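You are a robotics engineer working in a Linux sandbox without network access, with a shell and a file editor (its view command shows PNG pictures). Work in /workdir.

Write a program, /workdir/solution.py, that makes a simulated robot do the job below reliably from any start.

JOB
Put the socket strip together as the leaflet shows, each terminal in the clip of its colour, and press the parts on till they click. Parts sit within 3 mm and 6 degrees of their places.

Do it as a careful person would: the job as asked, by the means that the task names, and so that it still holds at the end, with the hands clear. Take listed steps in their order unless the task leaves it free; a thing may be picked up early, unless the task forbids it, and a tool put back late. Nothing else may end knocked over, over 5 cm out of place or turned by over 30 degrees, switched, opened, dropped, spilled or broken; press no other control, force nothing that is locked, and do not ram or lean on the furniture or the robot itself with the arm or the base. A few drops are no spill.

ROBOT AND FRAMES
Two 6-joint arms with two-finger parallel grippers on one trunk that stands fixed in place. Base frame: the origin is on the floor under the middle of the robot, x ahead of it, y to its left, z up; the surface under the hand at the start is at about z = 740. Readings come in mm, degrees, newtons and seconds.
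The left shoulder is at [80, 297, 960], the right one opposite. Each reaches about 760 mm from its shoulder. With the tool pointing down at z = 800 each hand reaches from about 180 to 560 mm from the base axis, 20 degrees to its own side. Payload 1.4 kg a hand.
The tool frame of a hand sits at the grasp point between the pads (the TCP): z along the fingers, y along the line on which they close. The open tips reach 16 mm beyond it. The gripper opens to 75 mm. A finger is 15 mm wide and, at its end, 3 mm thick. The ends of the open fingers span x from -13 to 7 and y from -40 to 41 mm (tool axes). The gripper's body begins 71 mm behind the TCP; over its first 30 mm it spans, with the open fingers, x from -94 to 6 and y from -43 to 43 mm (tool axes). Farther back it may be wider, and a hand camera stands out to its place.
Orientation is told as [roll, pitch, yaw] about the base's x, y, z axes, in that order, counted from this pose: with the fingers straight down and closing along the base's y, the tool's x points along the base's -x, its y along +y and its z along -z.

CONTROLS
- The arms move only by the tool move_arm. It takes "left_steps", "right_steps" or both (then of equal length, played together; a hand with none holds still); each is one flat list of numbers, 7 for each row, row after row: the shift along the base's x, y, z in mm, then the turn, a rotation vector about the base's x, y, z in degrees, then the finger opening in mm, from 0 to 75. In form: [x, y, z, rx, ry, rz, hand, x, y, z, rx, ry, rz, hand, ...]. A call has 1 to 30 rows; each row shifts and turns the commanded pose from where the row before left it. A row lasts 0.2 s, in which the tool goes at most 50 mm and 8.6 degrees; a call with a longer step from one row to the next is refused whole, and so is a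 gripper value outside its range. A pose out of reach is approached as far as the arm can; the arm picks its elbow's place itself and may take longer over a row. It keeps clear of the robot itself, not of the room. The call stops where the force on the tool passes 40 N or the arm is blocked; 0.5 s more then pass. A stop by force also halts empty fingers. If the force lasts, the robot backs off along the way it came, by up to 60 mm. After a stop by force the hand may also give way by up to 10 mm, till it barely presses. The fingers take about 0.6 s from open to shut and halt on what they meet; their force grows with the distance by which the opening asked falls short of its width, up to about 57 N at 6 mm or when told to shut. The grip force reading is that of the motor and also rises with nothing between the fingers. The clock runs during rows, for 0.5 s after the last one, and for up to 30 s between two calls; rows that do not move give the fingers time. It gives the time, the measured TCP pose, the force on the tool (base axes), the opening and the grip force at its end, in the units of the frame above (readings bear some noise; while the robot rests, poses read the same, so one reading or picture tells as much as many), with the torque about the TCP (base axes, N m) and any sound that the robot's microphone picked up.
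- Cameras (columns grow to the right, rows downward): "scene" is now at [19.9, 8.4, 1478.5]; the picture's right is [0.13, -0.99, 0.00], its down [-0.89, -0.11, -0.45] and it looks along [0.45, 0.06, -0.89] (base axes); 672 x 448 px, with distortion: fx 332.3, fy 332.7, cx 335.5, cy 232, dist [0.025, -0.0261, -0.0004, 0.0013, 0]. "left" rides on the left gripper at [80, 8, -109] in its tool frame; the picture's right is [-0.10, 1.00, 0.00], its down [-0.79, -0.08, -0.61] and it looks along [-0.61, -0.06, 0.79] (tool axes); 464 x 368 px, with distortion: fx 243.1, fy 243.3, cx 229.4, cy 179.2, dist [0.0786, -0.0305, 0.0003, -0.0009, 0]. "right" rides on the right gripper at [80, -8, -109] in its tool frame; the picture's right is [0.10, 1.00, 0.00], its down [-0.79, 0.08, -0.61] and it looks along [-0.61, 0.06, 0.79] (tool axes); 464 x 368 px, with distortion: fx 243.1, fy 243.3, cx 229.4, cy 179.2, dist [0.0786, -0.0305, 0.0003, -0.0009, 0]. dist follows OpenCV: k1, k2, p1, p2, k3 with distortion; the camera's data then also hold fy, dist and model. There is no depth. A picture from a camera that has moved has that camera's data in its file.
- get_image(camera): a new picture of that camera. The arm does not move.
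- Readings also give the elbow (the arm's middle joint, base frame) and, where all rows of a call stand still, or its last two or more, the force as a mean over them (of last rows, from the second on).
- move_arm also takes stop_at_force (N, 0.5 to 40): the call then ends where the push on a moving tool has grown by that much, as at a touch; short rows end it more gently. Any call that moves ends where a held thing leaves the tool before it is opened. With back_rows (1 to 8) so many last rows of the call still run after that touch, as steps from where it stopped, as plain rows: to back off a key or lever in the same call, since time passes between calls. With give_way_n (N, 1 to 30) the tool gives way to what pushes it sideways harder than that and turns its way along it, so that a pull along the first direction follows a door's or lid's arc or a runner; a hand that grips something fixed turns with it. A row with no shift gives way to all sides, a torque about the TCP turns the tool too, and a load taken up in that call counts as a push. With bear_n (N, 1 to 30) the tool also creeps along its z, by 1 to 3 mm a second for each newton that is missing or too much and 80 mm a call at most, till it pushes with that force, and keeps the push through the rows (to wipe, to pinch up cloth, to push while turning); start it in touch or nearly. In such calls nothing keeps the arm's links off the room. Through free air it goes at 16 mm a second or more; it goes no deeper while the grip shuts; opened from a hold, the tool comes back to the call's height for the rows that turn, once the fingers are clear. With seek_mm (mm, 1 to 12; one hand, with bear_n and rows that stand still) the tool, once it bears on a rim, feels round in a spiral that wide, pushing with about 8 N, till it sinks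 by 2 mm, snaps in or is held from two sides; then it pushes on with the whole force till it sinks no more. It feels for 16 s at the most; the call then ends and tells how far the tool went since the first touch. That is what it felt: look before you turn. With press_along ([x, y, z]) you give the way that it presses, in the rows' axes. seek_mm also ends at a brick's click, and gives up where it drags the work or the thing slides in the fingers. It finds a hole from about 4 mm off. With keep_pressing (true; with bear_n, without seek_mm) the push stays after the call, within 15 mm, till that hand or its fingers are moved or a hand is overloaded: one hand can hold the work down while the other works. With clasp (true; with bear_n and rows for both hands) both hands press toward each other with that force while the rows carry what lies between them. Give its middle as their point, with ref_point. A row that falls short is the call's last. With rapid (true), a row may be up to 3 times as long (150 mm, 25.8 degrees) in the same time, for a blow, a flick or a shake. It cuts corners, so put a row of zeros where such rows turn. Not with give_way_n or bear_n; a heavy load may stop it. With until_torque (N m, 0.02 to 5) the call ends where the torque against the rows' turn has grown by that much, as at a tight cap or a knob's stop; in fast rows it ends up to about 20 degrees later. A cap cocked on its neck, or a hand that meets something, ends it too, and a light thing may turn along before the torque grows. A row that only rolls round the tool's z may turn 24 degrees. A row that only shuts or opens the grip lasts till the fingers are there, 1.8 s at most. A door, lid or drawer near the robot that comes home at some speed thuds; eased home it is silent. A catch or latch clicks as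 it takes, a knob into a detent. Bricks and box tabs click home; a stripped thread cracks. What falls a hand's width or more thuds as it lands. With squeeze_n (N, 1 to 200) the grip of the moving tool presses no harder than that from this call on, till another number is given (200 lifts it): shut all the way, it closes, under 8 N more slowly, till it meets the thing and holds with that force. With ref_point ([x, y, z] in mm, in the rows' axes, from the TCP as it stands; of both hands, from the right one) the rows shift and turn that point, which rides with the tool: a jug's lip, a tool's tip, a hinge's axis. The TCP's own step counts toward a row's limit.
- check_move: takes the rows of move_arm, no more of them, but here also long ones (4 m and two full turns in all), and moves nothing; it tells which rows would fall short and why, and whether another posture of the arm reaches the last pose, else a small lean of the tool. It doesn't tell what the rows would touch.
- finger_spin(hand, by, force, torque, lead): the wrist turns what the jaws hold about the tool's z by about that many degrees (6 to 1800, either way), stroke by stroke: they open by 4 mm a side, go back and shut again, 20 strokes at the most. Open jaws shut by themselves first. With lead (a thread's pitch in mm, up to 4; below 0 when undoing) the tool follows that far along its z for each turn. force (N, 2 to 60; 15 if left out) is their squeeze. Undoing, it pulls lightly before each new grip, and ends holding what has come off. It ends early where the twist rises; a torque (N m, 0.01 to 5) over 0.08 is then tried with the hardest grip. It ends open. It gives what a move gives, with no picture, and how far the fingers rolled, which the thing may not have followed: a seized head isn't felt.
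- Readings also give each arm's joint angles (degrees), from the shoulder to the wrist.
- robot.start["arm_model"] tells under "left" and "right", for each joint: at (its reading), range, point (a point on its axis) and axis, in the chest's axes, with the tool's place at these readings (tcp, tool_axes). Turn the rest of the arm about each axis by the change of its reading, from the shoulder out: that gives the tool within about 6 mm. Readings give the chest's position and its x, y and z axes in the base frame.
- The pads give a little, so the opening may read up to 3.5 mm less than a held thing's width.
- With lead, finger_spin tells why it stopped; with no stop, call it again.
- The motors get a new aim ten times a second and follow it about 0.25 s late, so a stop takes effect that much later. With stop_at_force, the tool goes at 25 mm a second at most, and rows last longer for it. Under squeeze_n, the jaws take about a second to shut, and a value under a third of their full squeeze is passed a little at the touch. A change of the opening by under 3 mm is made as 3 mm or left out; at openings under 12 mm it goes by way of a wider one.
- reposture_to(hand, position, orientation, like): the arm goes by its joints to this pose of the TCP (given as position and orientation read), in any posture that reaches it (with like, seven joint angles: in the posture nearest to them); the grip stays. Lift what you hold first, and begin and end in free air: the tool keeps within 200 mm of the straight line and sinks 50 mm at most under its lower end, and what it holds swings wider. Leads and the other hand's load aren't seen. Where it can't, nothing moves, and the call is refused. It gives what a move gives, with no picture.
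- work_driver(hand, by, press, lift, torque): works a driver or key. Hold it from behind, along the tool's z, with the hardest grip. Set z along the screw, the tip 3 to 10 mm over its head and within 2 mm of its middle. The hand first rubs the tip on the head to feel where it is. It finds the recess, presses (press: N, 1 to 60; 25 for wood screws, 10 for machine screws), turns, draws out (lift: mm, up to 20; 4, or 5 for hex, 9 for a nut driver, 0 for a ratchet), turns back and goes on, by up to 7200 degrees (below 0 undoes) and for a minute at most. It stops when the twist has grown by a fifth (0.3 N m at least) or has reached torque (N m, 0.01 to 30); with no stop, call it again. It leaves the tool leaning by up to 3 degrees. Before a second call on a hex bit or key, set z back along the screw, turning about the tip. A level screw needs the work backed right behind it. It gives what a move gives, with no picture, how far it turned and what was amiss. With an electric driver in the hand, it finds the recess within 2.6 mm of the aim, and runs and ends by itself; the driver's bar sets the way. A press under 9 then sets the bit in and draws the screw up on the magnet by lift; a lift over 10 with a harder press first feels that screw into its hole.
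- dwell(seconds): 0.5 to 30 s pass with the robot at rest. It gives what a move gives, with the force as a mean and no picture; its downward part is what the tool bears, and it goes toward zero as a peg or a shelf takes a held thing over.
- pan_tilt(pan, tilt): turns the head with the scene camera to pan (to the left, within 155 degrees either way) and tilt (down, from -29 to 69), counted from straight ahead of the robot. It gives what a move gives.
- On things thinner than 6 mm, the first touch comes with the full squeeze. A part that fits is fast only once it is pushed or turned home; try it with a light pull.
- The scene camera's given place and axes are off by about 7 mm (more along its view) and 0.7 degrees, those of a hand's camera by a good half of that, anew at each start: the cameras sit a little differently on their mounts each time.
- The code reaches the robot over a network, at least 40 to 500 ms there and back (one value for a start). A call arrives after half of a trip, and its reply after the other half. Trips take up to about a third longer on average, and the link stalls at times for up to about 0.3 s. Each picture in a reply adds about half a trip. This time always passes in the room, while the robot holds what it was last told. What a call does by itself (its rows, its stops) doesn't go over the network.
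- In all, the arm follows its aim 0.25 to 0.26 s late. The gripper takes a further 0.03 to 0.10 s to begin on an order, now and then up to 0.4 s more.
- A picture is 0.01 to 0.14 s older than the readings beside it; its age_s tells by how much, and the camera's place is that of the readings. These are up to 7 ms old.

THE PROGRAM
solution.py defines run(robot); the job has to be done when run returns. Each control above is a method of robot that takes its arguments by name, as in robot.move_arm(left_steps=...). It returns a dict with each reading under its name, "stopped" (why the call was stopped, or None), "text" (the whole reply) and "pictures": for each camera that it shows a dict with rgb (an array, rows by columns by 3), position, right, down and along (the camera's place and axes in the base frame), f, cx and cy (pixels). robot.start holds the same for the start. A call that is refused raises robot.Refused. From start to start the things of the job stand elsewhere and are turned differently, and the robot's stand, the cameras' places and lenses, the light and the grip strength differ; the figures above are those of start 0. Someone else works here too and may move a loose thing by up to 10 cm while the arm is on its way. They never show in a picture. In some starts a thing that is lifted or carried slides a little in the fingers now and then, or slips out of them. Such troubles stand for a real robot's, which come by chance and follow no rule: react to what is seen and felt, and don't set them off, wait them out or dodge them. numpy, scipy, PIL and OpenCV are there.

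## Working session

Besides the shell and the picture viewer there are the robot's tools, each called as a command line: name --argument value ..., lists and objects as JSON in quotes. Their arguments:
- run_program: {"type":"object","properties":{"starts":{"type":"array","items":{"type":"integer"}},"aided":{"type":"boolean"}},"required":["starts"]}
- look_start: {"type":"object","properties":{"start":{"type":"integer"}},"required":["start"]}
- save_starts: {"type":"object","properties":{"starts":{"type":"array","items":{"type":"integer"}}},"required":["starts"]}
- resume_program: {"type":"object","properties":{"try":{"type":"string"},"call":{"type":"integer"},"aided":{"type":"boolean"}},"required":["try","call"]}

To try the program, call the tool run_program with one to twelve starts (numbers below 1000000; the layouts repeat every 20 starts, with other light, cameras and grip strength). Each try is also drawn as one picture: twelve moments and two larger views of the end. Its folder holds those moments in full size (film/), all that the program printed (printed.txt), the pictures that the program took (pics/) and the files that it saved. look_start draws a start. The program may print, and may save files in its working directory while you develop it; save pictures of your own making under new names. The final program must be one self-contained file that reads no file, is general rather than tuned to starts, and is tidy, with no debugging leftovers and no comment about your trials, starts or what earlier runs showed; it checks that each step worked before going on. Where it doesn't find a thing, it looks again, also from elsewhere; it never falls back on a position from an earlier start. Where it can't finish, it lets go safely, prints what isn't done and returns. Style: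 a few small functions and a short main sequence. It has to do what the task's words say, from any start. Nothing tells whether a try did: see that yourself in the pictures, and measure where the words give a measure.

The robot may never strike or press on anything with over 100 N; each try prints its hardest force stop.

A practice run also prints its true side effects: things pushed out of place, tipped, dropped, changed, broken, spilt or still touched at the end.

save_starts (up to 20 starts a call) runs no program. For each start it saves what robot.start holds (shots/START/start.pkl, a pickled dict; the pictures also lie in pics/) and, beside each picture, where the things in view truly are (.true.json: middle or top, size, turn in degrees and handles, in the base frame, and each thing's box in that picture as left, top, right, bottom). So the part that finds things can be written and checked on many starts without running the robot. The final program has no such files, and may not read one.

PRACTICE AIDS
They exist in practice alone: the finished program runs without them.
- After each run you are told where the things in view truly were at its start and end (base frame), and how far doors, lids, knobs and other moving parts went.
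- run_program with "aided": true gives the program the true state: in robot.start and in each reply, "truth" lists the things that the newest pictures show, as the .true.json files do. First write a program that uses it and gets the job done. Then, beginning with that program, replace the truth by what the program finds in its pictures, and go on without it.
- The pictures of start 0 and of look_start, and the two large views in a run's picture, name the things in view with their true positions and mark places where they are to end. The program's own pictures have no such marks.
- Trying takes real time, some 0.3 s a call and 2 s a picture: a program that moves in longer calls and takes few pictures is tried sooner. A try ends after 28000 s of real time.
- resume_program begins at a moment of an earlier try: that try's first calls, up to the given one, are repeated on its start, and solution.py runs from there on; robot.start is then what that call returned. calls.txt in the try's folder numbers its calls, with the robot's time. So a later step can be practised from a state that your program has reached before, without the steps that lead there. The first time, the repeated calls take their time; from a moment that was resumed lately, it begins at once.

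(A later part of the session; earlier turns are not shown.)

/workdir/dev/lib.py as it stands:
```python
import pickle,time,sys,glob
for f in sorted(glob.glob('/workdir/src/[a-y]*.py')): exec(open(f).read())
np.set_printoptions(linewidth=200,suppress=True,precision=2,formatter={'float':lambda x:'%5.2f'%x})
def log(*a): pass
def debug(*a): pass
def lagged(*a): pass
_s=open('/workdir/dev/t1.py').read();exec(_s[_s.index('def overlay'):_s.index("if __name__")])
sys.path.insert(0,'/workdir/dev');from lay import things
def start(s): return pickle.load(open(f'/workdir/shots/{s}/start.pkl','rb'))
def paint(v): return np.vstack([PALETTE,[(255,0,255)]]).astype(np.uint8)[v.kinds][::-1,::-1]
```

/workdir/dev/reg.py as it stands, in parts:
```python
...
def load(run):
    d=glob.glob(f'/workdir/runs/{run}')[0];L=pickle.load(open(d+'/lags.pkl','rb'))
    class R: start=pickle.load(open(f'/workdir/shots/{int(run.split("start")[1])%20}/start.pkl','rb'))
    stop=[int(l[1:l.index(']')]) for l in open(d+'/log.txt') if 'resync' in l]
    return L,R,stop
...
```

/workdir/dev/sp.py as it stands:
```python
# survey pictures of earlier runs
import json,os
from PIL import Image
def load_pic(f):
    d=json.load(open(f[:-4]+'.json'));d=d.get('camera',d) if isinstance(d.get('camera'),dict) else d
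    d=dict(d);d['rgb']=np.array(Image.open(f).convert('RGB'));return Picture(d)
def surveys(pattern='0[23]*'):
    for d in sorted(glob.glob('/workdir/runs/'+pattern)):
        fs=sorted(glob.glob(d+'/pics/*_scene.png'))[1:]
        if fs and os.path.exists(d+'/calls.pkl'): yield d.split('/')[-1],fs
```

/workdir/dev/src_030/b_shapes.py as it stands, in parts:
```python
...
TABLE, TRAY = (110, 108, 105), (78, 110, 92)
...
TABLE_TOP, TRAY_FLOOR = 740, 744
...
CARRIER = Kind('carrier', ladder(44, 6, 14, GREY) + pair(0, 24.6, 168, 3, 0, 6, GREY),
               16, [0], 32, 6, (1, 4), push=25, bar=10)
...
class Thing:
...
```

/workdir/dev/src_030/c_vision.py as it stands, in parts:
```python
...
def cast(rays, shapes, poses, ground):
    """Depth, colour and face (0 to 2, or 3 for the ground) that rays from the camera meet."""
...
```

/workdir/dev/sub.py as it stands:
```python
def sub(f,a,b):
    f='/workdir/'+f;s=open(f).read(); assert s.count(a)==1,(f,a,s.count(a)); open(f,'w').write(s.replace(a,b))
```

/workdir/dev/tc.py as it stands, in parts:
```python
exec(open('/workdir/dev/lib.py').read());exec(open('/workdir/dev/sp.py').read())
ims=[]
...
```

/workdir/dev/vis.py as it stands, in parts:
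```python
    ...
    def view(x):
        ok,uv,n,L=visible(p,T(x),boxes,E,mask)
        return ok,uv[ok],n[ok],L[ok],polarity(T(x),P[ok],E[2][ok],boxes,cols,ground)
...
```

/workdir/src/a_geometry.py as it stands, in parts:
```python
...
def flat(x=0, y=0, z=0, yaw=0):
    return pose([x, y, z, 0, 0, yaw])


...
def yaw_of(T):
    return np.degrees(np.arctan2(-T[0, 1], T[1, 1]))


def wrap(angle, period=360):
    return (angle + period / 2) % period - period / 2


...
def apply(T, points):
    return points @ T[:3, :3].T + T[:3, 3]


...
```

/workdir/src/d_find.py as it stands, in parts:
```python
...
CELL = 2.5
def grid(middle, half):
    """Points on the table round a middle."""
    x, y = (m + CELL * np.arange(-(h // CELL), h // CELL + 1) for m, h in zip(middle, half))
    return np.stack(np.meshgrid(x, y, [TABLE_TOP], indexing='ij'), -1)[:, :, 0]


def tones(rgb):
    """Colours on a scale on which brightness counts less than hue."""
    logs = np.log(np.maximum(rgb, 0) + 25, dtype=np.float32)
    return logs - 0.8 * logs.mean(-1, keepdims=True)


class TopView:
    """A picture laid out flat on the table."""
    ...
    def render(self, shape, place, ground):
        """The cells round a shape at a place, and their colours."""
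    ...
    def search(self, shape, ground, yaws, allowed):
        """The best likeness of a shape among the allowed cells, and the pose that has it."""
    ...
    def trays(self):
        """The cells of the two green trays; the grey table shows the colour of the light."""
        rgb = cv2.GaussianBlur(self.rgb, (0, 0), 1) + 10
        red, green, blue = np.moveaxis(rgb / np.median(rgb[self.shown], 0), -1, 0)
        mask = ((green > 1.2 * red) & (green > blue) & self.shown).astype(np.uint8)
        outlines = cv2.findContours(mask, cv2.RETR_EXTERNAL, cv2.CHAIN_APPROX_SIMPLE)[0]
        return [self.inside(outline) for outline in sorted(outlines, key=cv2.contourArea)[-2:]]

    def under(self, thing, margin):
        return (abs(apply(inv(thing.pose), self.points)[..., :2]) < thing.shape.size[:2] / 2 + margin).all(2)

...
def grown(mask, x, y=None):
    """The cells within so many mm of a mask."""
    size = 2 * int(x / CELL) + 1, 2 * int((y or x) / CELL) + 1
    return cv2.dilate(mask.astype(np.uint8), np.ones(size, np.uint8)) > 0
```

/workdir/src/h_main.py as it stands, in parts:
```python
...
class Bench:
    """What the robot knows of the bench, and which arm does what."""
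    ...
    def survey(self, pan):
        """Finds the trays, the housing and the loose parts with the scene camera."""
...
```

```bash
cd /workdir && grep -v "STAGE\|survey" runs/031_start24/log.txt | grep -A22 "=== fit carrier" | cut -c1-220 | head -40; grep survey runs/031_start24/log.txt | grep carrier | tail -3; ls runs/031_start24/pics | grep scene.png; python - <<'EOF'
import pickle
c=pickle.load(open('/workdir/runs/031_start24/calls.pkl','rb'))
last=None
for n,name,kw,o in c:
    t=[t for t in o.get('truth',[]) if 'carrier' in t['name']]
    if n>150 and name!='get_image' and n<215: print(n,name,o['time'],o.get('left_position'),o.get('left_orientation'),o.get('left_gripper_width'),o.get('left_finger_force'),len(kw.get('left_steps',[]))//7,o.get('heard'),o['stopped'])
    if t and t!=last and n>150: print('   ',n,t);last=t
EOF
```

```text
[198] === fit carrier left 6.00 [  0. -15.  90.] [  0.   -15.   -89.95]
[201]    fit 89 carrier [-0.01 -0.02 -0.06  0.02  0.01 -0.03  1.53 -0.76 -0.17] score [0.86] [225.]
[203]    fit 90 carrier [-0.01  0.03 -0.08  0.08 -0.09 -0.07  0.26 -0.6  -0.08] score [0.8] [238.]
[205]    fit 91 carrier [-0.01  0.02 -0.05  0.04 -0.1  -0.04  0.14 -0.3   0.09] score [0.79] [274.]
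[205] grasp err [-1.36  0.53 -0.66  0.11  0.2  -0.16]
[206] closed 57.80 59.0
[208] !! None stopped in row 10 (left hand): the held thing left the tool; the commanded pose is now the measured one
[208] !! resync [ 35.84  10.31 -14.73  11.82 -19.06 -81.1 ]
[208] MISHAP carrier it slipped out of the fingers
[212] MISHAP carrier it is not in sight
[214] MISHAP carrier it is not in sight
[216] MISHAP carrier it is not in sight
[218] MISHAP carrier it is not in sight
[220] MISHAP carrier it is not in sight
[222] MISHAP carrier it is not in sight
[224] MISHAP carrier it is not in sight
[226] MISHAP carrier it is not in sight
[228] MISHAP carrier it is not in sight
[224] survey carrier 0.32 [ 554.69 -252.    744.  ] -90.00
[226] survey carrier 0.31 [ 613.06 -136.74  744.  ] -180.00
[228] survey carrier 0.34 [ 552.22 -252.35  744.  ] -90.00
000_scene.png
005_scene.png
248_scene.png
250_scene.png
252_scene.png
254_scene.png
256_scene.png
258_scene.png
260_scene.png
262_scene.png
264_scene.png
151 move_arm 297.5 [381.3, 200.0, 780.6] [0.6, -13.3, 0.5] 11.2 52.9 5 None None
    151 [{'name': 'carrier frame', 'centre': [550.0, 476.0, 751.0], 'size': [190.0, 59.0, 14.0], 'yaw': -85.0, 'tilt': 0, 'foot_top_z': [744.0, 758.0]}]
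153 move_arm 300.3 [381.3, 199.9, 780.6] [0.6, -13.3, 0.5] 17.2 0.0 5 None None
154 move_arm 302.4 [382.3, 199.6, 806.2] [0.6, -13.3, 0.5] 17.2 0.0 7 None None
155 move_arm 304.0 [383.6, 199.4, 843.4] [0.6, -13.4, 0.5] 17.2 0.2 5 None None
157 move_arm 309.6 [438.6, 506.9, 840.6] [-1.5, -13.2, 1.0] 36.1 0.2 12 None None
159 move_arm 312.9 [437.9, 509.1, 793.6] [-1.2, -13.1, 4.6] 27.1 0.1 7 None None
161 move_arm 315.2 [438.3, 510.1, 770.7] [-1.1, -13.1, 5.0] 27.1 0.0 6 None None
163 move_arm 317.4 [438.4, 510.0, 770.5] [-1.0, -13.1, 5.3] 11.2 53.1 5 None None
164 move_arm 319.4 [437.4, 509.3, 825.9] [-1.1, -12.8, 5.4] 11.2 52.4 7 None None
165 move_arm 323.8 [383.6, 14.2, 827.1] [1.7, -13.4, -1.0] 11.1 52.6 18 None None
167 move_arm 326.5 [386.5, 25.8, 816.9] [-10.5, -13.0, 3.1] 11.1 52.8 5 None None
169 move_arm 329.1 [382.7, 22.5, 809.5] [-10.6, -12.9, 2.6] 11.1 53.2 6 None None
170 move_arm 330.7 [382.3, 22.1, 802.7] [-10.7, -12.7, 2.7] 11.1 52.9 5 None None
171 move_arm 332.9 [380.9, 17.5, 802.7] [-10.2, -12.8, 3.0] 11.1 52.9 8 None None
172 move_arm 336.2 [387.3, 13.4, 803.5] [1.4, -3.6, -0.3] 11.1 52.5 13 None None
173 move_arm 338.5 [394.5, 15.5, 803.2] [1.9, -3.0, -0.1] 11.1 52.6 8 None None
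174 move_arm 341.5 [389.2, 14.9, 798.1] [1.8, -13.1, -0.4] 11.1 52.7 11 None None
175 move_arm 343.1 [387.1, 14.6, 795.1] [1.6, -13.6, -0.3] 11.1 53.3 5 None None
177 move_arm 346.3 [385.8, 14.2, 781.2] [1.8, -13.6, -0.5] 11.1 52.8 8 None None
178 move_arm 347.9 [385.5, 15.4, 780.1] [1.9, -13.5, -0.5] 11.1 53.4 5 None None
179 move_arm 348.9 [385.5, 15.4, 780.1] [1.9, -13.5, -0.5] 11.1 53.3 2 None None
180 move_arm 350.5 [386.1, 14.2, 781.5] [1.7, -13.7, -0.5] 11.1 52.6 5 None None
182 move_arm 353.5 [386.2, 14.1, 781.6] [1.7, -13.7, -0.5] 17.1 0.0 5 None None
183 move_arm 355.5 [385.7, 15.1, 805.2] [1.7, -13.6, -0.4] 17.1 0.0 7 None None
184 move_arm 357.2 [385.7, 15.3, 845.6] [1.6, -13.8, -0.4] 17.1 0.1 5 None None
186 move_arm 365.9 [547.5, 448.7, 841.8] [-0.7, -22.6, 6.9] 34.0 0.0 17 None None
188 move_arm 368.8 [547.3, 444.3, 788.0] [0.1, -22.3, 4.3] 25.1 0.0 8 None None
190 move_arm 371.2 [548.7, 448.0, 767.0] [0.2, -22.4, 4.6] 25.1 0.1 6 None None
192 move_arm 373.6 [548.6, 448.3, 766.7] [0.3, -22.4, 4.6] 8.8 52.6 5 None None
    192 [{'name': 'carrier frame', 'centre': [550.0, 475.0, 751.0], 'size': [190.0, 59.0, 14.0], 'yaw': -85.0, 'tilt': 0, 'foot_top_z': [744.0, 758.0]}]
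193 move_arm 375.6 [547.7, 447.6, 819.6] [0.4, -21.9, 4.6] 8.8 53.0 7 None None
    193 [{'name': 'carrier frame', 'centre': [548.0, 475.0, 802.0], 'size': [190.0, 59.0, 14.0], 'yaw': -85.0, 'tilt': 1, 'foot_top_z': [795.0, 810.0]}]
194 move_arm 377.9 [401.6, 431.8, 824.3] [-0.3, -22.3, -0.1] 8.8 53.1 8 None None
    194 [{'name': 'carrier frame', 'centre': [404.0, 459.0, 808.0], 'size': [190.0, 59.0, 14.0], 'yaw': -90.0, 'tilt': 0, 'foot_top_z': [801.0, 815.0]}]
195 move_arm 379.9 [398.4, 430.7, 777.7] [-0.5, -22.0, -0.2] 8.8 53.3 7 None None
    195 [{'name': 'carrier frame', 'centre': [402.0, 458.0, 762.0], 'size': [190.0, 59.0, 14.0], 'yaw': -90.0, 'tilt': 0, 'foot_top_z': [755.0, 770.0]}]
196 move_arm 382.0 [398.3, 432.1, 766.4] [-0.1, -22.0, -0.3] 8.8 52.8 7 None None
    196 [{'name': 'carrier frame', 'centre': [402.0, 459.0, 751.0], 'size': [190.0, 59.0, 14.0], 'yaw': -90.0, 'tilt': 0, 'foot_top_z': [744.0, 758.0]}]
197 move_arm 383.8 [400.2, 433.2, 765.4] [0.1, -22.4, -0.3] 14.8 0.0 5 None None
198 move_arm 385.9 [400.5, 434.4, 793.0] [0.3, -22.7, -0.3] 14.8 0.0 7 None None
199 move_arm 388.2 [403.4, 435.3, 846.3] [0.6, -23.2, -0.4] 75.0 0.1 6 None None
200 move_arm 392.2 [402.5, 454.9, 844.5] [3.5, -14.7, 88.5] 75.0 0.1 16 None None
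202 move_arm 394.8 [403.9, 454.5, 792.2] [2.5, -14.6, 89.3] 75.0 0.0 8 None None
204 move_arm 397.4 [402.4, 454.5, 769.4] [2.5, -14.5, 89.1] 75.0 0.1 7 None None
206 move_arm 399.7 [402.3, 454.6, 769.2] [2.5, -14.5, 88.8] 57.8 53.2 5 None None
    206 [{'name': 'carrier frame', 'centre': [403.0, 459.0, 751.0], 'size': [190.0, 59.0, 14.0], 'yaw': -90.0, 'tilt': 0, 'foot_top_z': [744.0, 758.0]}]
207 move_arm 401.8 [400.4, 453.4, 826.0] [3.1, -14.3, 88.7] 57.8 52.6 7 None None
    207 [{'name': 'carrier frame', 'centre': [400.0, 458.0, 807.0], 'size': [190.0, 59.0, 14.0], 'yaw': -90.0, 'tilt': 1, 'foot_top_z': [799.0, 815.0]}]
208 move_arm 405.2 [397.6, 333.4, 826.5] [1.7, -13.0, 26.6] 0.0 40.4 27 None stopped in row 10 (left hand): the held thing left the tool; the commanded pose is now the measured one
    208 [{'name': 'carrier frame', 'centre': [384.0, 367.0, 758.0], 'size': [190.0, 59.0, 14.0], 'yaw': -139.0, 'tilt': 4, 'foot_top_z': [743.0, 772.0]}]
209 move_arm 406.9 [395.3, 333.3, 843.6] [1.9, -12.6, 26.8] 0.0 40.7 5 None None
210 move_arm 409.6 [237.0, 472.8, 951.0] [-0.8, 2.7, 0.4] 0.0 40.2 10 None None
211 pan_tilt 410.6 [237.0, 472.9, 951.2] [-0.8, 2.7, 0.2] 0.0 40.5 0 None None
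213 pan_tilt 427.0 [237.5, 473.9, 952.5] [-0.5, 2.5, 0.2] 0.0 40.8 0 None None
```

```bash
cd /workdir && python - <<'EOF'
import cv2
a=cv2.imread('runs/031_start24/pics/248_scene.png')
cv2.imwrite('pics/m0.png',cv2.resize(a[150:340,100:460],None,fx=2.5,fy=2.5,interpolation=cv2.INTER_CUBIC))
EOF
grep -h "slipped\|left the tool" runs/0[23]*/log.txt | sort | uniq -c | head -20; grep -c "" /dev/null; for f in $(grep -l "slipped" runs/0[23]*/log.txt); do echo $f; grep -B12 "MISHAP.*slipped" $f | grep "===\|closed\|!! " | cut -c1-150; done
```

```text
      1 [180] !! None stopped in row 7 (left hand): the held thing left the tool; the commanded pose is now the measured one
      1 [180] MISHAP carrier it slipped out of the fingers
      1 [184] !! None stopped in row 7 (left hand): the held thing left the tool; the commanded pose is now the measured one
      1 [184] MISHAP carrier it slipped out of the fingers
      1 [196] !! None stopped in row 7 (left hand): the held thing left the tool; the commanded pose is now the measured one
      1 [196] MISHAP carrier it slipped out of the fingers
      1 [199] !! None stopped in row 7 (left hand): the held thing left the tool; the commanded pose is now the measured one
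      1 [199] MISHAP carrier it slipped out of the fingers
      1 [208] !! None stopped in row 10 (left hand): the held thing left the tool; the commanded pose is now the measured one
      1 [208] MISHAP carrier it slipped out of the fingers
0
runs/029_start11/log.txt
[179] closed 8.70 10
[180] !! None stopped in row 7 (left hand): the held thing left the tool; the commanded pose is now the measured one
[180] !! resync [-0.3  -1.62 -0.66  0.49  0.52 -0.33]
runs/030_start16/log.txt
[176] === fit carrier left 3.00 [  0. -15. -84.] [  0.   -15.   -96.51]
[183] closed 57.80 59.0
[184] !! None stopped in row 7 (left hand): the held thing left the tool; the commanded pose is now the measured one
[184] !! resync [-0.23 -1.5   0.    0.34  0.63 -0.29]
[188] === fit carrier left 3.00 [  0. -15. -90.] [  0. -15. -96.]
[195] closed 57.80 59.0
[196] !! None stopped in row 7 (left hand): the held thing left the tool; the commanded pose is now the measured one
[196] !! resync [-0.19 -1.21 -0.93  0.56 -0.51  0.55]
runs/031_start22/log.txt
[191] === fit carrier left 7.61 [  0. -15.  60.] [  0.   -15.   -86.44]
[198] closed 57.80 59.0
[199] !! None stopped in row 7 (left hand): the held thing left the tool; the commanded pose is now the measured one
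[199] !! resync [-0.34 -1.35 -0.58  0.95  0.61 -0.31]
runs/031_start24/log.txt
[192] closed 8.80 10
[198] === fit carrier left 6.00 [  0. -15.  90.] [  0.   -15.   -89.95]
[206] closed 57.80 59.0
[208] !! None stopped in row 10 (left hand): the held thing left the tool; the commanded pose is now the measured one
[208] !! resync [ 35.84  10.31 -14.73  11.82 -19.06 -81.1 ]
```

View /workdir/pics/m0.png

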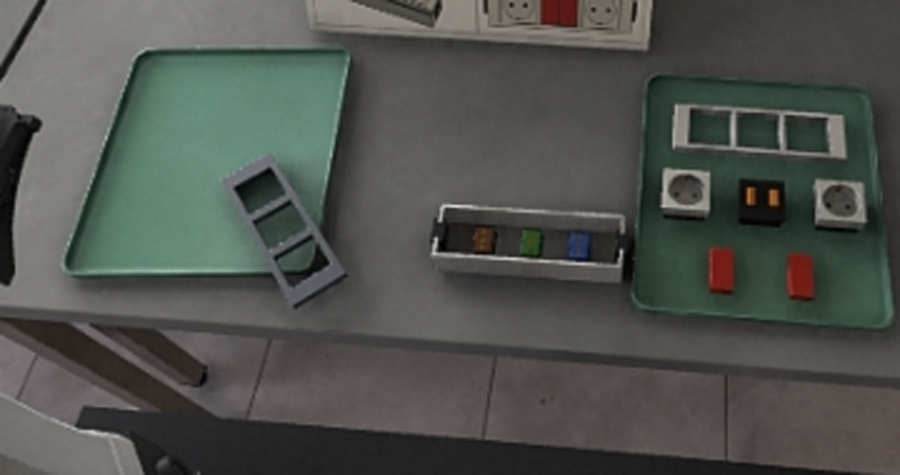

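```bash
cd /workdir && cat > dev/mv.py <<'EOF'
# things that moved while not held
import pickle,glob,sys,numpy as np
for d in sorted(sum([glob.glob(f'/workdir/runs/{r}_*') for r in sys.argv[1:]],[])):
    try: c=pickle.load(open(d+'/calls.pkl','rb'))
    except Exception: continue
    last={};out=[];held=0
    for n,name,kw,o in c:
        if 'left_finger_force' in o:
            if max(o['left_finger_force'],o['right_finger_force'])>10: held=n
        names=[t['name'] for t in o.get('truth',[])]
        for t in o.get('truth',[]):
            k=t['name'];P=last.setdefault(k,[]);p=np.array(t['centre'])
            near=[q for q in P if np.linalg.norm(q[0]-p)<8]
            if not near:
                if P and n>5 and n-held>3 and t['foot_top_z'][0]<750 and 'housing' not in k and 'tray' not in k and not ('terminal' in k and t['foot_top_z'][0]<745 and abs(t['tilt'])<9 and any(np.linalg.norm(np.array(h['centre'][:2])-p[:2])<70 for h in o['truth'] if 'housing' in h['name'])):
                    q=min(P,key=lambda q:np.linalg.norm(q[0]-p))
                    out.append(f"[{n}] {k} {np.linalg.norm(q[0]-p):.0f}mm dyaw {t['yaw']-q[1]:.0f} z{t['foot_top_z'][0]:.0f} tilt{t['tilt']}")
                P.append((p,t['yaw']))
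    print(d.split('/')[-1],*out,sep=' | ')
EOF
python dev/mv.py 029 030 031
```

```text
029_start11
029_start12 | [160] carrier frame 65mm dyaw 13 z744 tilt0
029_start18 | [313] switch module 68mm dyaw 1 z744 tilt0
029_start2 | [31] brown terminal 68mm dyaw 1 z744 tilt0
029_start8
029_start9
030_start10 | [315] switch rocker 59mm dyaw -3 z744 tilt0
030_start13
030_start15
030_start16 | [131] cable grommet 40mm dyaw 25 z744 tilt0
030_start17
030_start19 | [186] carrier frame 66mm dyaw 12 z744 tilt0
030_start20
030_start21
030_start25
030_start29 | [161] cable grommet 22mm dyaw -23 z744 tilt0
030_start31
030_start34 | [73] blue terminal 73mm dyaw -9 z744 tilt0
031_start22
031_start23
031_start24
031_start26 | [296] socket module 53mm dyaw 3 z744 tilt0
031_start27 | [159] cable grommet 47mm dyaw 18 z744 tilt0 | [160] cable grommet 13mm dyaw 6 z744 tilt0 | [161] cable grommet 39mm dyaw 0 z744 tilt0
031_start28
031_start32
031_start33
031_start36
031_start37
031_start38
031_start51
```

```bash
cd /workdir && cat > dev/rim.py <<'EOF'
exec(open('/workdir/dev/lib.py').read());exec(open('/workdir/dev/sp.py').read())
import copy
ims=[]
for f in ['031_start24/pics/248_scene.png','031_start24/pics/254_scene.png','031_start24/pics/256_scene.png']:
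    p=load_pic('/workdir/runs/'+f);v=TopView(p,p.pose,(450,60),(300,700));tr=v.trays();T=tr[0]|tr[1]
    near=v.under(Thing(CARRIER,flat(384,367,744,-139)),0)&(norm(v.points[...,:2]-[384,367],axis=2)<25)
    zone=grown(T,60)&v.shown
    yaws=range(-180,0,6)
    def rep(tag,view,g):
        a=view.search(CARRIER.shape,g,yaws,near);b=view.search(CARRIER.shape,g,yaws,zone&~grown(near,40)&(v.points[...,1]>100))
        print(f[-13:],tag,'true %.2f'%a[0],a[1][:2,3],yaw_of(a[1]).round(),'false %.2f'%b[0],b[1][:2,3])
    rep('tray',v,TRAY);rep('table',v,TABLE)
    gain=np.median(v.rgb[T],0)/np.median(v.rgb[v.shown],0)
    w=copy.copy(v);w.rgb=np.where(T[...,None],v.rgb,v.rgb*gain);rep('green',w,TRAY);ims.append(w.rgb)
    w=copy.copy(v);w.rgb=np.where(T[...,None],v.rgb/gain,v.rgb);rep('grey',w,TABLE)
    w=copy.copy(v);r,g,b=np.moveaxis(v.rgb/np.median(v.rgb[v.shown],0),-1,0)
    k=np.clip(np.log(g/r)/np.log(gain[1]/gain[0]),0,1)
    w.rgb=v.rgb/gain**k[...,None];rep('ungreen',w,TABLE);ims.append(w.rgb)
cv2.imwrite('/workdir/pics/m0.png',np.vstack(ims[:2])[::-1,::-1,::-1].clip(0,255).astype(np.uint8))
EOF
python dev/rim.py
```

```text
248_scene.png tray true 0.23 [390.09 365.23] -138.0 false 0.28 [470.95 436.33]
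248_scene.png table true 0.19 [392.05 367.21] -138.0 false 0.23 [306.68 299.17]
248_scene.png green true 0.33 [390.09 365.23] -138.0 false 0.28 [470.95 436.33]
248_scene.png grey true 0.22 [392.05 367.21] -138.0 false 0.28 [598.85 524.62]
248_scene.png ungreen true 0.25 [392.05 367.21] -138.0 false 0.28 [309.14 299.17]
254_scene.png tray true 0.23 [387.62 362.43] -138.0 false 0.28 [468.49 433.51]
254_scene.png table true 0.19 [389.59 364.51] -138.0 false 0.22 [304.17 301.39]
254_scene.png green true 0.32 [387.62 362.43] -138.0 false 0.28 [468.49 433.51]
254_scene.png grey true 0.20 [389.59 364.51] -138.0 false 0.29 [593.92 521.91]
254_scene.png ungreen true 0.24 [389.59 364.51] -138.0 false 0.27 [593.92 521.91]
256_scene.png tray true 0.23 [390.09 365.23] -138.0 false 0.28 [470.95 436.33]
256_scene.png table true 0.19 [392.05 367.21] -138.0 false 0.23 [309.14 299.17]
256_scene.png green true 0.33 [390.09 365.23] -138.0 false 0.28 [470.95 436.33]
256_scene.png grey true 0.22 [392.05 367.21] -138.0 false 0.28 [598.85 524.62]
256_scene.png ungreen true 0.25 [392.05 367.21] -138.0 false 0.27 [309.14 299.17]
```

View /workdir/pics/m0.png

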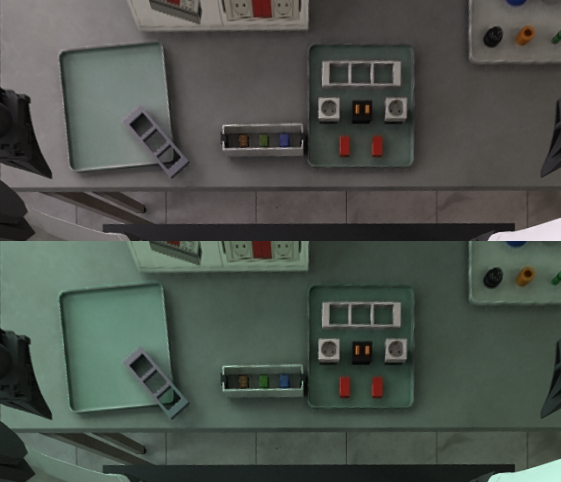

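```bash
cd /workdir && rm -rf dev/src_031 && cp -r src dev/src_031 && cat > dev/sv.py <<'EOF'
# survey margins on stored pictures: sv.py pattern
exec(open('/workdir/dev/lib.py').read());exec(open('/workdir/dev/sp.py').read())
if len(sys.argv)>2: exec(open(sys.argv[2]).read())
NM={'housing':'socket housing','grommet':'cable grommet','carrier':'carrier frame','socket':'socket module','switch':'switch module','rocker':'switch rocker','cover':'cover frame'}
REC={}
def log(*a):
    if a[0]=='survey': L.append(a[1:])
class Rb:
    def pan_tilt(s,**k): pass
    def get_image(s,**k): return {'pictures':{'scene':s.p.data}}
Bench.clear=lambda s:None
for name,fs in surveys(sys.argv[1]):
    c=pickle.load(open(f'/workdir/runs/{name}/calls.pkl','rb'))
    tr=next((o['truth'] for n,nm,kw,o in c if nm=='get_image' and kw['camera']=='scene' and 'truth' in o),None)
    if tr is None: continue
    rb=Rb();rb.start=start(0);rb.p=load_pic(fs[0]);b=Bench(rb);L=[];t0=time.time();b.survey(5);out=[]
    for k,lk,*pl in L:
        T=[t for t in tr if t['name']==NM.get(k,k)]
        e=min((norm(pl[0][:2]-t['centre'][:2]),abs(wrap(pl[1]-t['yaw'],360 if k=='housing' else 90 if k=='socket' else 180))) for t in T) if T and pl else (np.nan,0)
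        REC.setdefault(k,[]).append((lk,*e))
        if e[0]>22 or lk<0.5: out.append(f'{k} {lk:.2f} {e[0]:.0f}mm')
    if out: print(name,out)
print('t',time.time()-t0)
for k,v in REC.items():
    v=np.array(v);print(k,'likeness min %.2f med %.2f'%(v[:,0].min(),np.median(v[:,0])),'err max %.0f'%np.nanmax(v[:,1]),'yaw>20: %d/%d'%((v[:,2]>20).sum(),len(v)))
EOF
cat > dev/alt1.py <<'EOF'
def _render(self, shape, place, ground):
    corners = apply(place, shape.points) - self.eye
    corners = self.eye[:2] + corners[:, :2] * (TABLE_TOP - self.eye[2]) / corners[:, 2:]
    points = grid((corners.min(0) + corners.max(0)) / 2, np.ptp(corners, axis=0) / 2 + 10)
    _, colour, face = cast(points.reshape(-1, 3) - self.eye, [shape], [flat(*-self.eye) @ place], ground)
    colour, face = colour.reshape(points.shape), face.reshape(points.shape[:2])
    shadow = cv2.GaussianBlur((face < 3) * 1.0, (0, 0), 8 / CELL)
    colour *= np.choose(face, (0.5, 0.5, 1, 1 - 0.7 * shadow))[..., None]
    grey = colour.mean(2, keepdims=True).repeat(3, 2)
    hue = cv2.GaussianBlur(colour - grey, (0, 0), 1.6 * self.blur)
    return points, cv2.GaussianBlur(grey, (0, 0), self.blur) + hue, self_inside(face<3)
def self_inside(m):
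    m=grown(m,10);return cv2.fillConvexPoly(np.zeros(m.shape,np.uint8),cv2.convexHull(cv2.findNonZero(m.astype(np.uint8))),1)>0
def _search(self, shape, ground, yaws, allowed):
    if not allowed.any():
        return 0, None
    window = np.ix_(*(grown(allowed, shape.size.max() / 2 + 20).any(axis) for axis in (1, 0)))
    image = tones(np.where(self.shown[..., None], self.rgb, np.median(self.rgb[allowed], 0))[window])
    image, cells, allowed = image - image.mean((0, 1)), self.points[window], allowed[window]
    shrink, best = 1 - shape.size[2] / (self.eye[2] - TABLE_TOP), (0, None)
    for yaw in yaws:
        place = flat(*cells[allowed].mean(0)[:2], TRAY_FLOOR if ground == TRAY else TABLE_TOP, yaw)
        points, rgb, near = self.render(shape, place, ground)
        template, weight = tones(rgb) - tones(rgb)[near].mean(0), near / near.sum()
        shared = fftconvolve(image, (template*weight[...,None])[::-1, ::-1], 'same', (0, 1)).sum(2)
        seen = (cv2.filter2D(image ** 2, -1, weight) - cv2.filter2D(image, -1, weight) ** 2).sum(2)
        likeness = allowed * 2 * shared / (seen + template[near].var(0).sum())
        if likeness.max() > best[0]:
            shift = cells.reshape(-1, 3)[likeness.argmax()] - points.mean((0, 1))
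            best = likeness.max(), flat(*shift * shrink) @ place
    return best
TopView.render=_render;TopView.search=_search
EOF
(python dev/sv.py '03[01]_*' > /tmp/a.txt 2>&1 &) ; python dev/sv.py '03[01]_*' dev/alt1.py; sleep 5; cat /tmp/a.txt; sed -i 's/^import copy/import copy\nif len(sys.argv)>1: exec(open(sys.argv[1]).read())/' dev/rim.py; python dev/rim.py dev/alt1.py | head -5
```

```text
Still running in the background as job /tmp/bash_jobs.1000/ff83de465492 (pid 8306).
```

```bash
cd /workdir && cat /tmp/a.txt /tmp/bash_jobs.1000/ff83de465492/stdout; top -bn1 | head -12
```

```text
030_start19 ['carrier 0.61 28mm', 'grommet 0.87 25mm', 'blue terminal 0.84 25mm', 'green terminal 0.81 28mm', 'brown terminal 0.91 23mm']
t 15.367668390274048
housing likeness min 0.64 med 0.74 err max 18 yaw>20: 0/24
cover likeness min 0.74 med 0.87 err max 22 yaw>20: 0/24
rocker likeness min 0.96 med 0.98 err max 20 yaw>20: 0/48
switch likeness min 0.92 med 0.94 err max 19 yaw>20: 0/24
socket likeness min 0.68 med 0.76 err max 22 yaw>20: 0/48
carrier likeness min 0.51 med 0.64 err max 28 yaw>20: 0/24
grommet likeness min 0.83 med 0.87 err max 25 yaw>20: 0/48
blue terminal likeness min 0.77 med 0.84 err max 25 yaw>20: 0/24
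green terminal likeness min 0.78 med 0.81 err max 28 yaw>20: 0/24
brown terminal likeness min 0.88 med 0.92 err max 23 yaw>20: 0/24
top - 15:11:37 up 10:17,  0 users,  load average: 1.00, 1.04, 1.14
Tasks: 83 total, 3 running, 80 sleep, 0 d-sleep, 0 stopped, 0 zombie
%Cpu(s): 47.8 us,  4.3 sy,  0.0 ni, 43.5 id,  4.3 wa,  0.0 hi,  0.0 si,  0.0 st 
MiB Mem :   3984.7 total,   3305.9 free,    491.4 used,    428.3 buff/cache     
MiB Swap:      0.0 total,      0.0 free,      0.0 used.   3493.3 avail Mem 

  PID USER      PR  NI    VIRT    RES    SHR S  %CPU  %MEM     TIME+ COMMAND
 8314 agent     20   0  654892 179980  65884 R  96.0   4.4  16:30.36 python3.13
    1 root      10 -10   63384  12248   9144 S   0.0   0.3   2:30.47 process_a+
    2 root      20   0       0      0      0 S   0.0   0.0   0:00.05 kthreadd
    3 root      20   0       0      0      0 S   0.0   0.0   0:00.00 pool_work+
    4 root       0 -20       0      0      0 I   0.0   0.0   0:00.00 kworker/R+
```

```bash
cd /workdir && cat /tmp/bash_jobs.1000/ff83de465492/stdout /tmp/bash_jobs.1000/ff83de465492/stderr; ps aux | grep sv.py | head -3
```

```text
agent     8697  0.0  0.0   4320  2676 ?        S    15:16   0:00 grep sv.py
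```

```bash
cd /workdir && kill -- -$(cat /tmp/bash_jobs.1000/ff83de465492/pid); python - <<'EOF'
import numpy as np,cv2,time
from scipy.signal import fftconvolve
im=np.random.rand(200,400,3).astype(np.float32)
for k in (20,40,90):
    w=np.random.rand(k,k)
    t=time.time();cv2.filter2D(im,-1,w);a=time.time()-t
    t=time.time();cv2.filter2D(im,-1,w.astype(np.float32));b=time.time()-t
    t=time.time();fftconvolve(im,np.random.rand(k,k,3).astype(np.float32),'same',(0,1));c=time.time()-t
    print(k,a,b,c)
EOF
time timeout 300 python dev/sv.py '031_start24' dev/alt1.py
```

```text
20 0.054825782775878906 0.06805825233459473 0.018249988555908203
40 0.08404350280761719 0.057976722717285156 0.012819528579711914
90 0.05182766914367676 0.051320552825927734 0.018929243087768555
t 70.8549633026123
housing likeness min 0.69 med 0.69 err max 7 yaw>20: 0/1
cover likeness min 0.91 med 0.91 err max 8 yaw>20: 0/1
rocker likeness min 0.98 med 0.98 err max 9 yaw>20: 0/2
switch likeness min 0.95 med 0.95 err max 8 yaw>20: 0/1
socket likeness min 0.76 med 0.76 err max 8 yaw>20: 0/2
carrier likeness min 0.67 med 0.67 err max 6 yaw>20: 0/1
grommet likeness min 0.86 med 0.87 err max 8 yaw>20: 0/2
blue terminal likeness min 0.82 med 0.82 err max 8 yaw>20: 0/1
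green terminal likeness min 0.78 med 0.78 err max 6 yaw>20: 0/1
brown terminal likeness min 0.90 med 0.90 err max 6 yaw>20: 0/1
real	1m12.649s
user	1m10.251s
sys	0m2.584s
```

```bash
cd /workdir && python - <<'EOF'
exec(open('dev/sub.py').read())
sub('dev/alt1.py','''        shared = fftconvolve(image, (template*weight[...,None])[::-1, ::-1], 'same', (0, 1)).sum(2)
        seen = (cv2.filter2D(image ** 2, -1, weight) - cv2.filter2D(image, -1, weight) ** 2).sum(2)
''','''        mean = lambda a, k=1: fftconvolve(a, np.float32(k * weight[..., None])[::-1, ::-1], 'same', (0, 1))
        shared = mean(image, template).sum(2)
        seen = mean((image ** 2).sum(2, keepdims=True))[..., 0] - (mean(image, np.ones(3)) ** 2).sum(2)
''')
EOF
sed -i 's/^import copy$/import copy\nif len(sys.argv)>1: exec(open(sys.argv[1]).read())/' dev/rim.py; time python dev/rim.py dev/alt1.py | head -5; time timeout 300 python dev/sv.py '031_start24' dev/alt1.py | head -1
```

```text
248_scene.png tray true 0.38 [390.09 365.23] -138.0 false 0.25 [652.69 497.50]
248_scene.png table true 0.23 [392.05 367.21] -138.0 false 0.18 [461.39 355.41]
248_scene.png green true 0.40 [390.09 365.23] -138.0 false 0.25 [461.26 355.27]
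248_scene.png grey true 0.23 [392.05 367.21] -138.0 false 0.25 [598.85 524.62]
248_scene.png ungreen true 0.28 [392.05 367.21] -138.0 false 0.24 [302.06 480.47]
t 15.851728677749634
real	0m25.545s
user	0m25.361s
sys	0m0.374s

real	0m17.120s
user	0m16.009s
sys	0m1.316s
```

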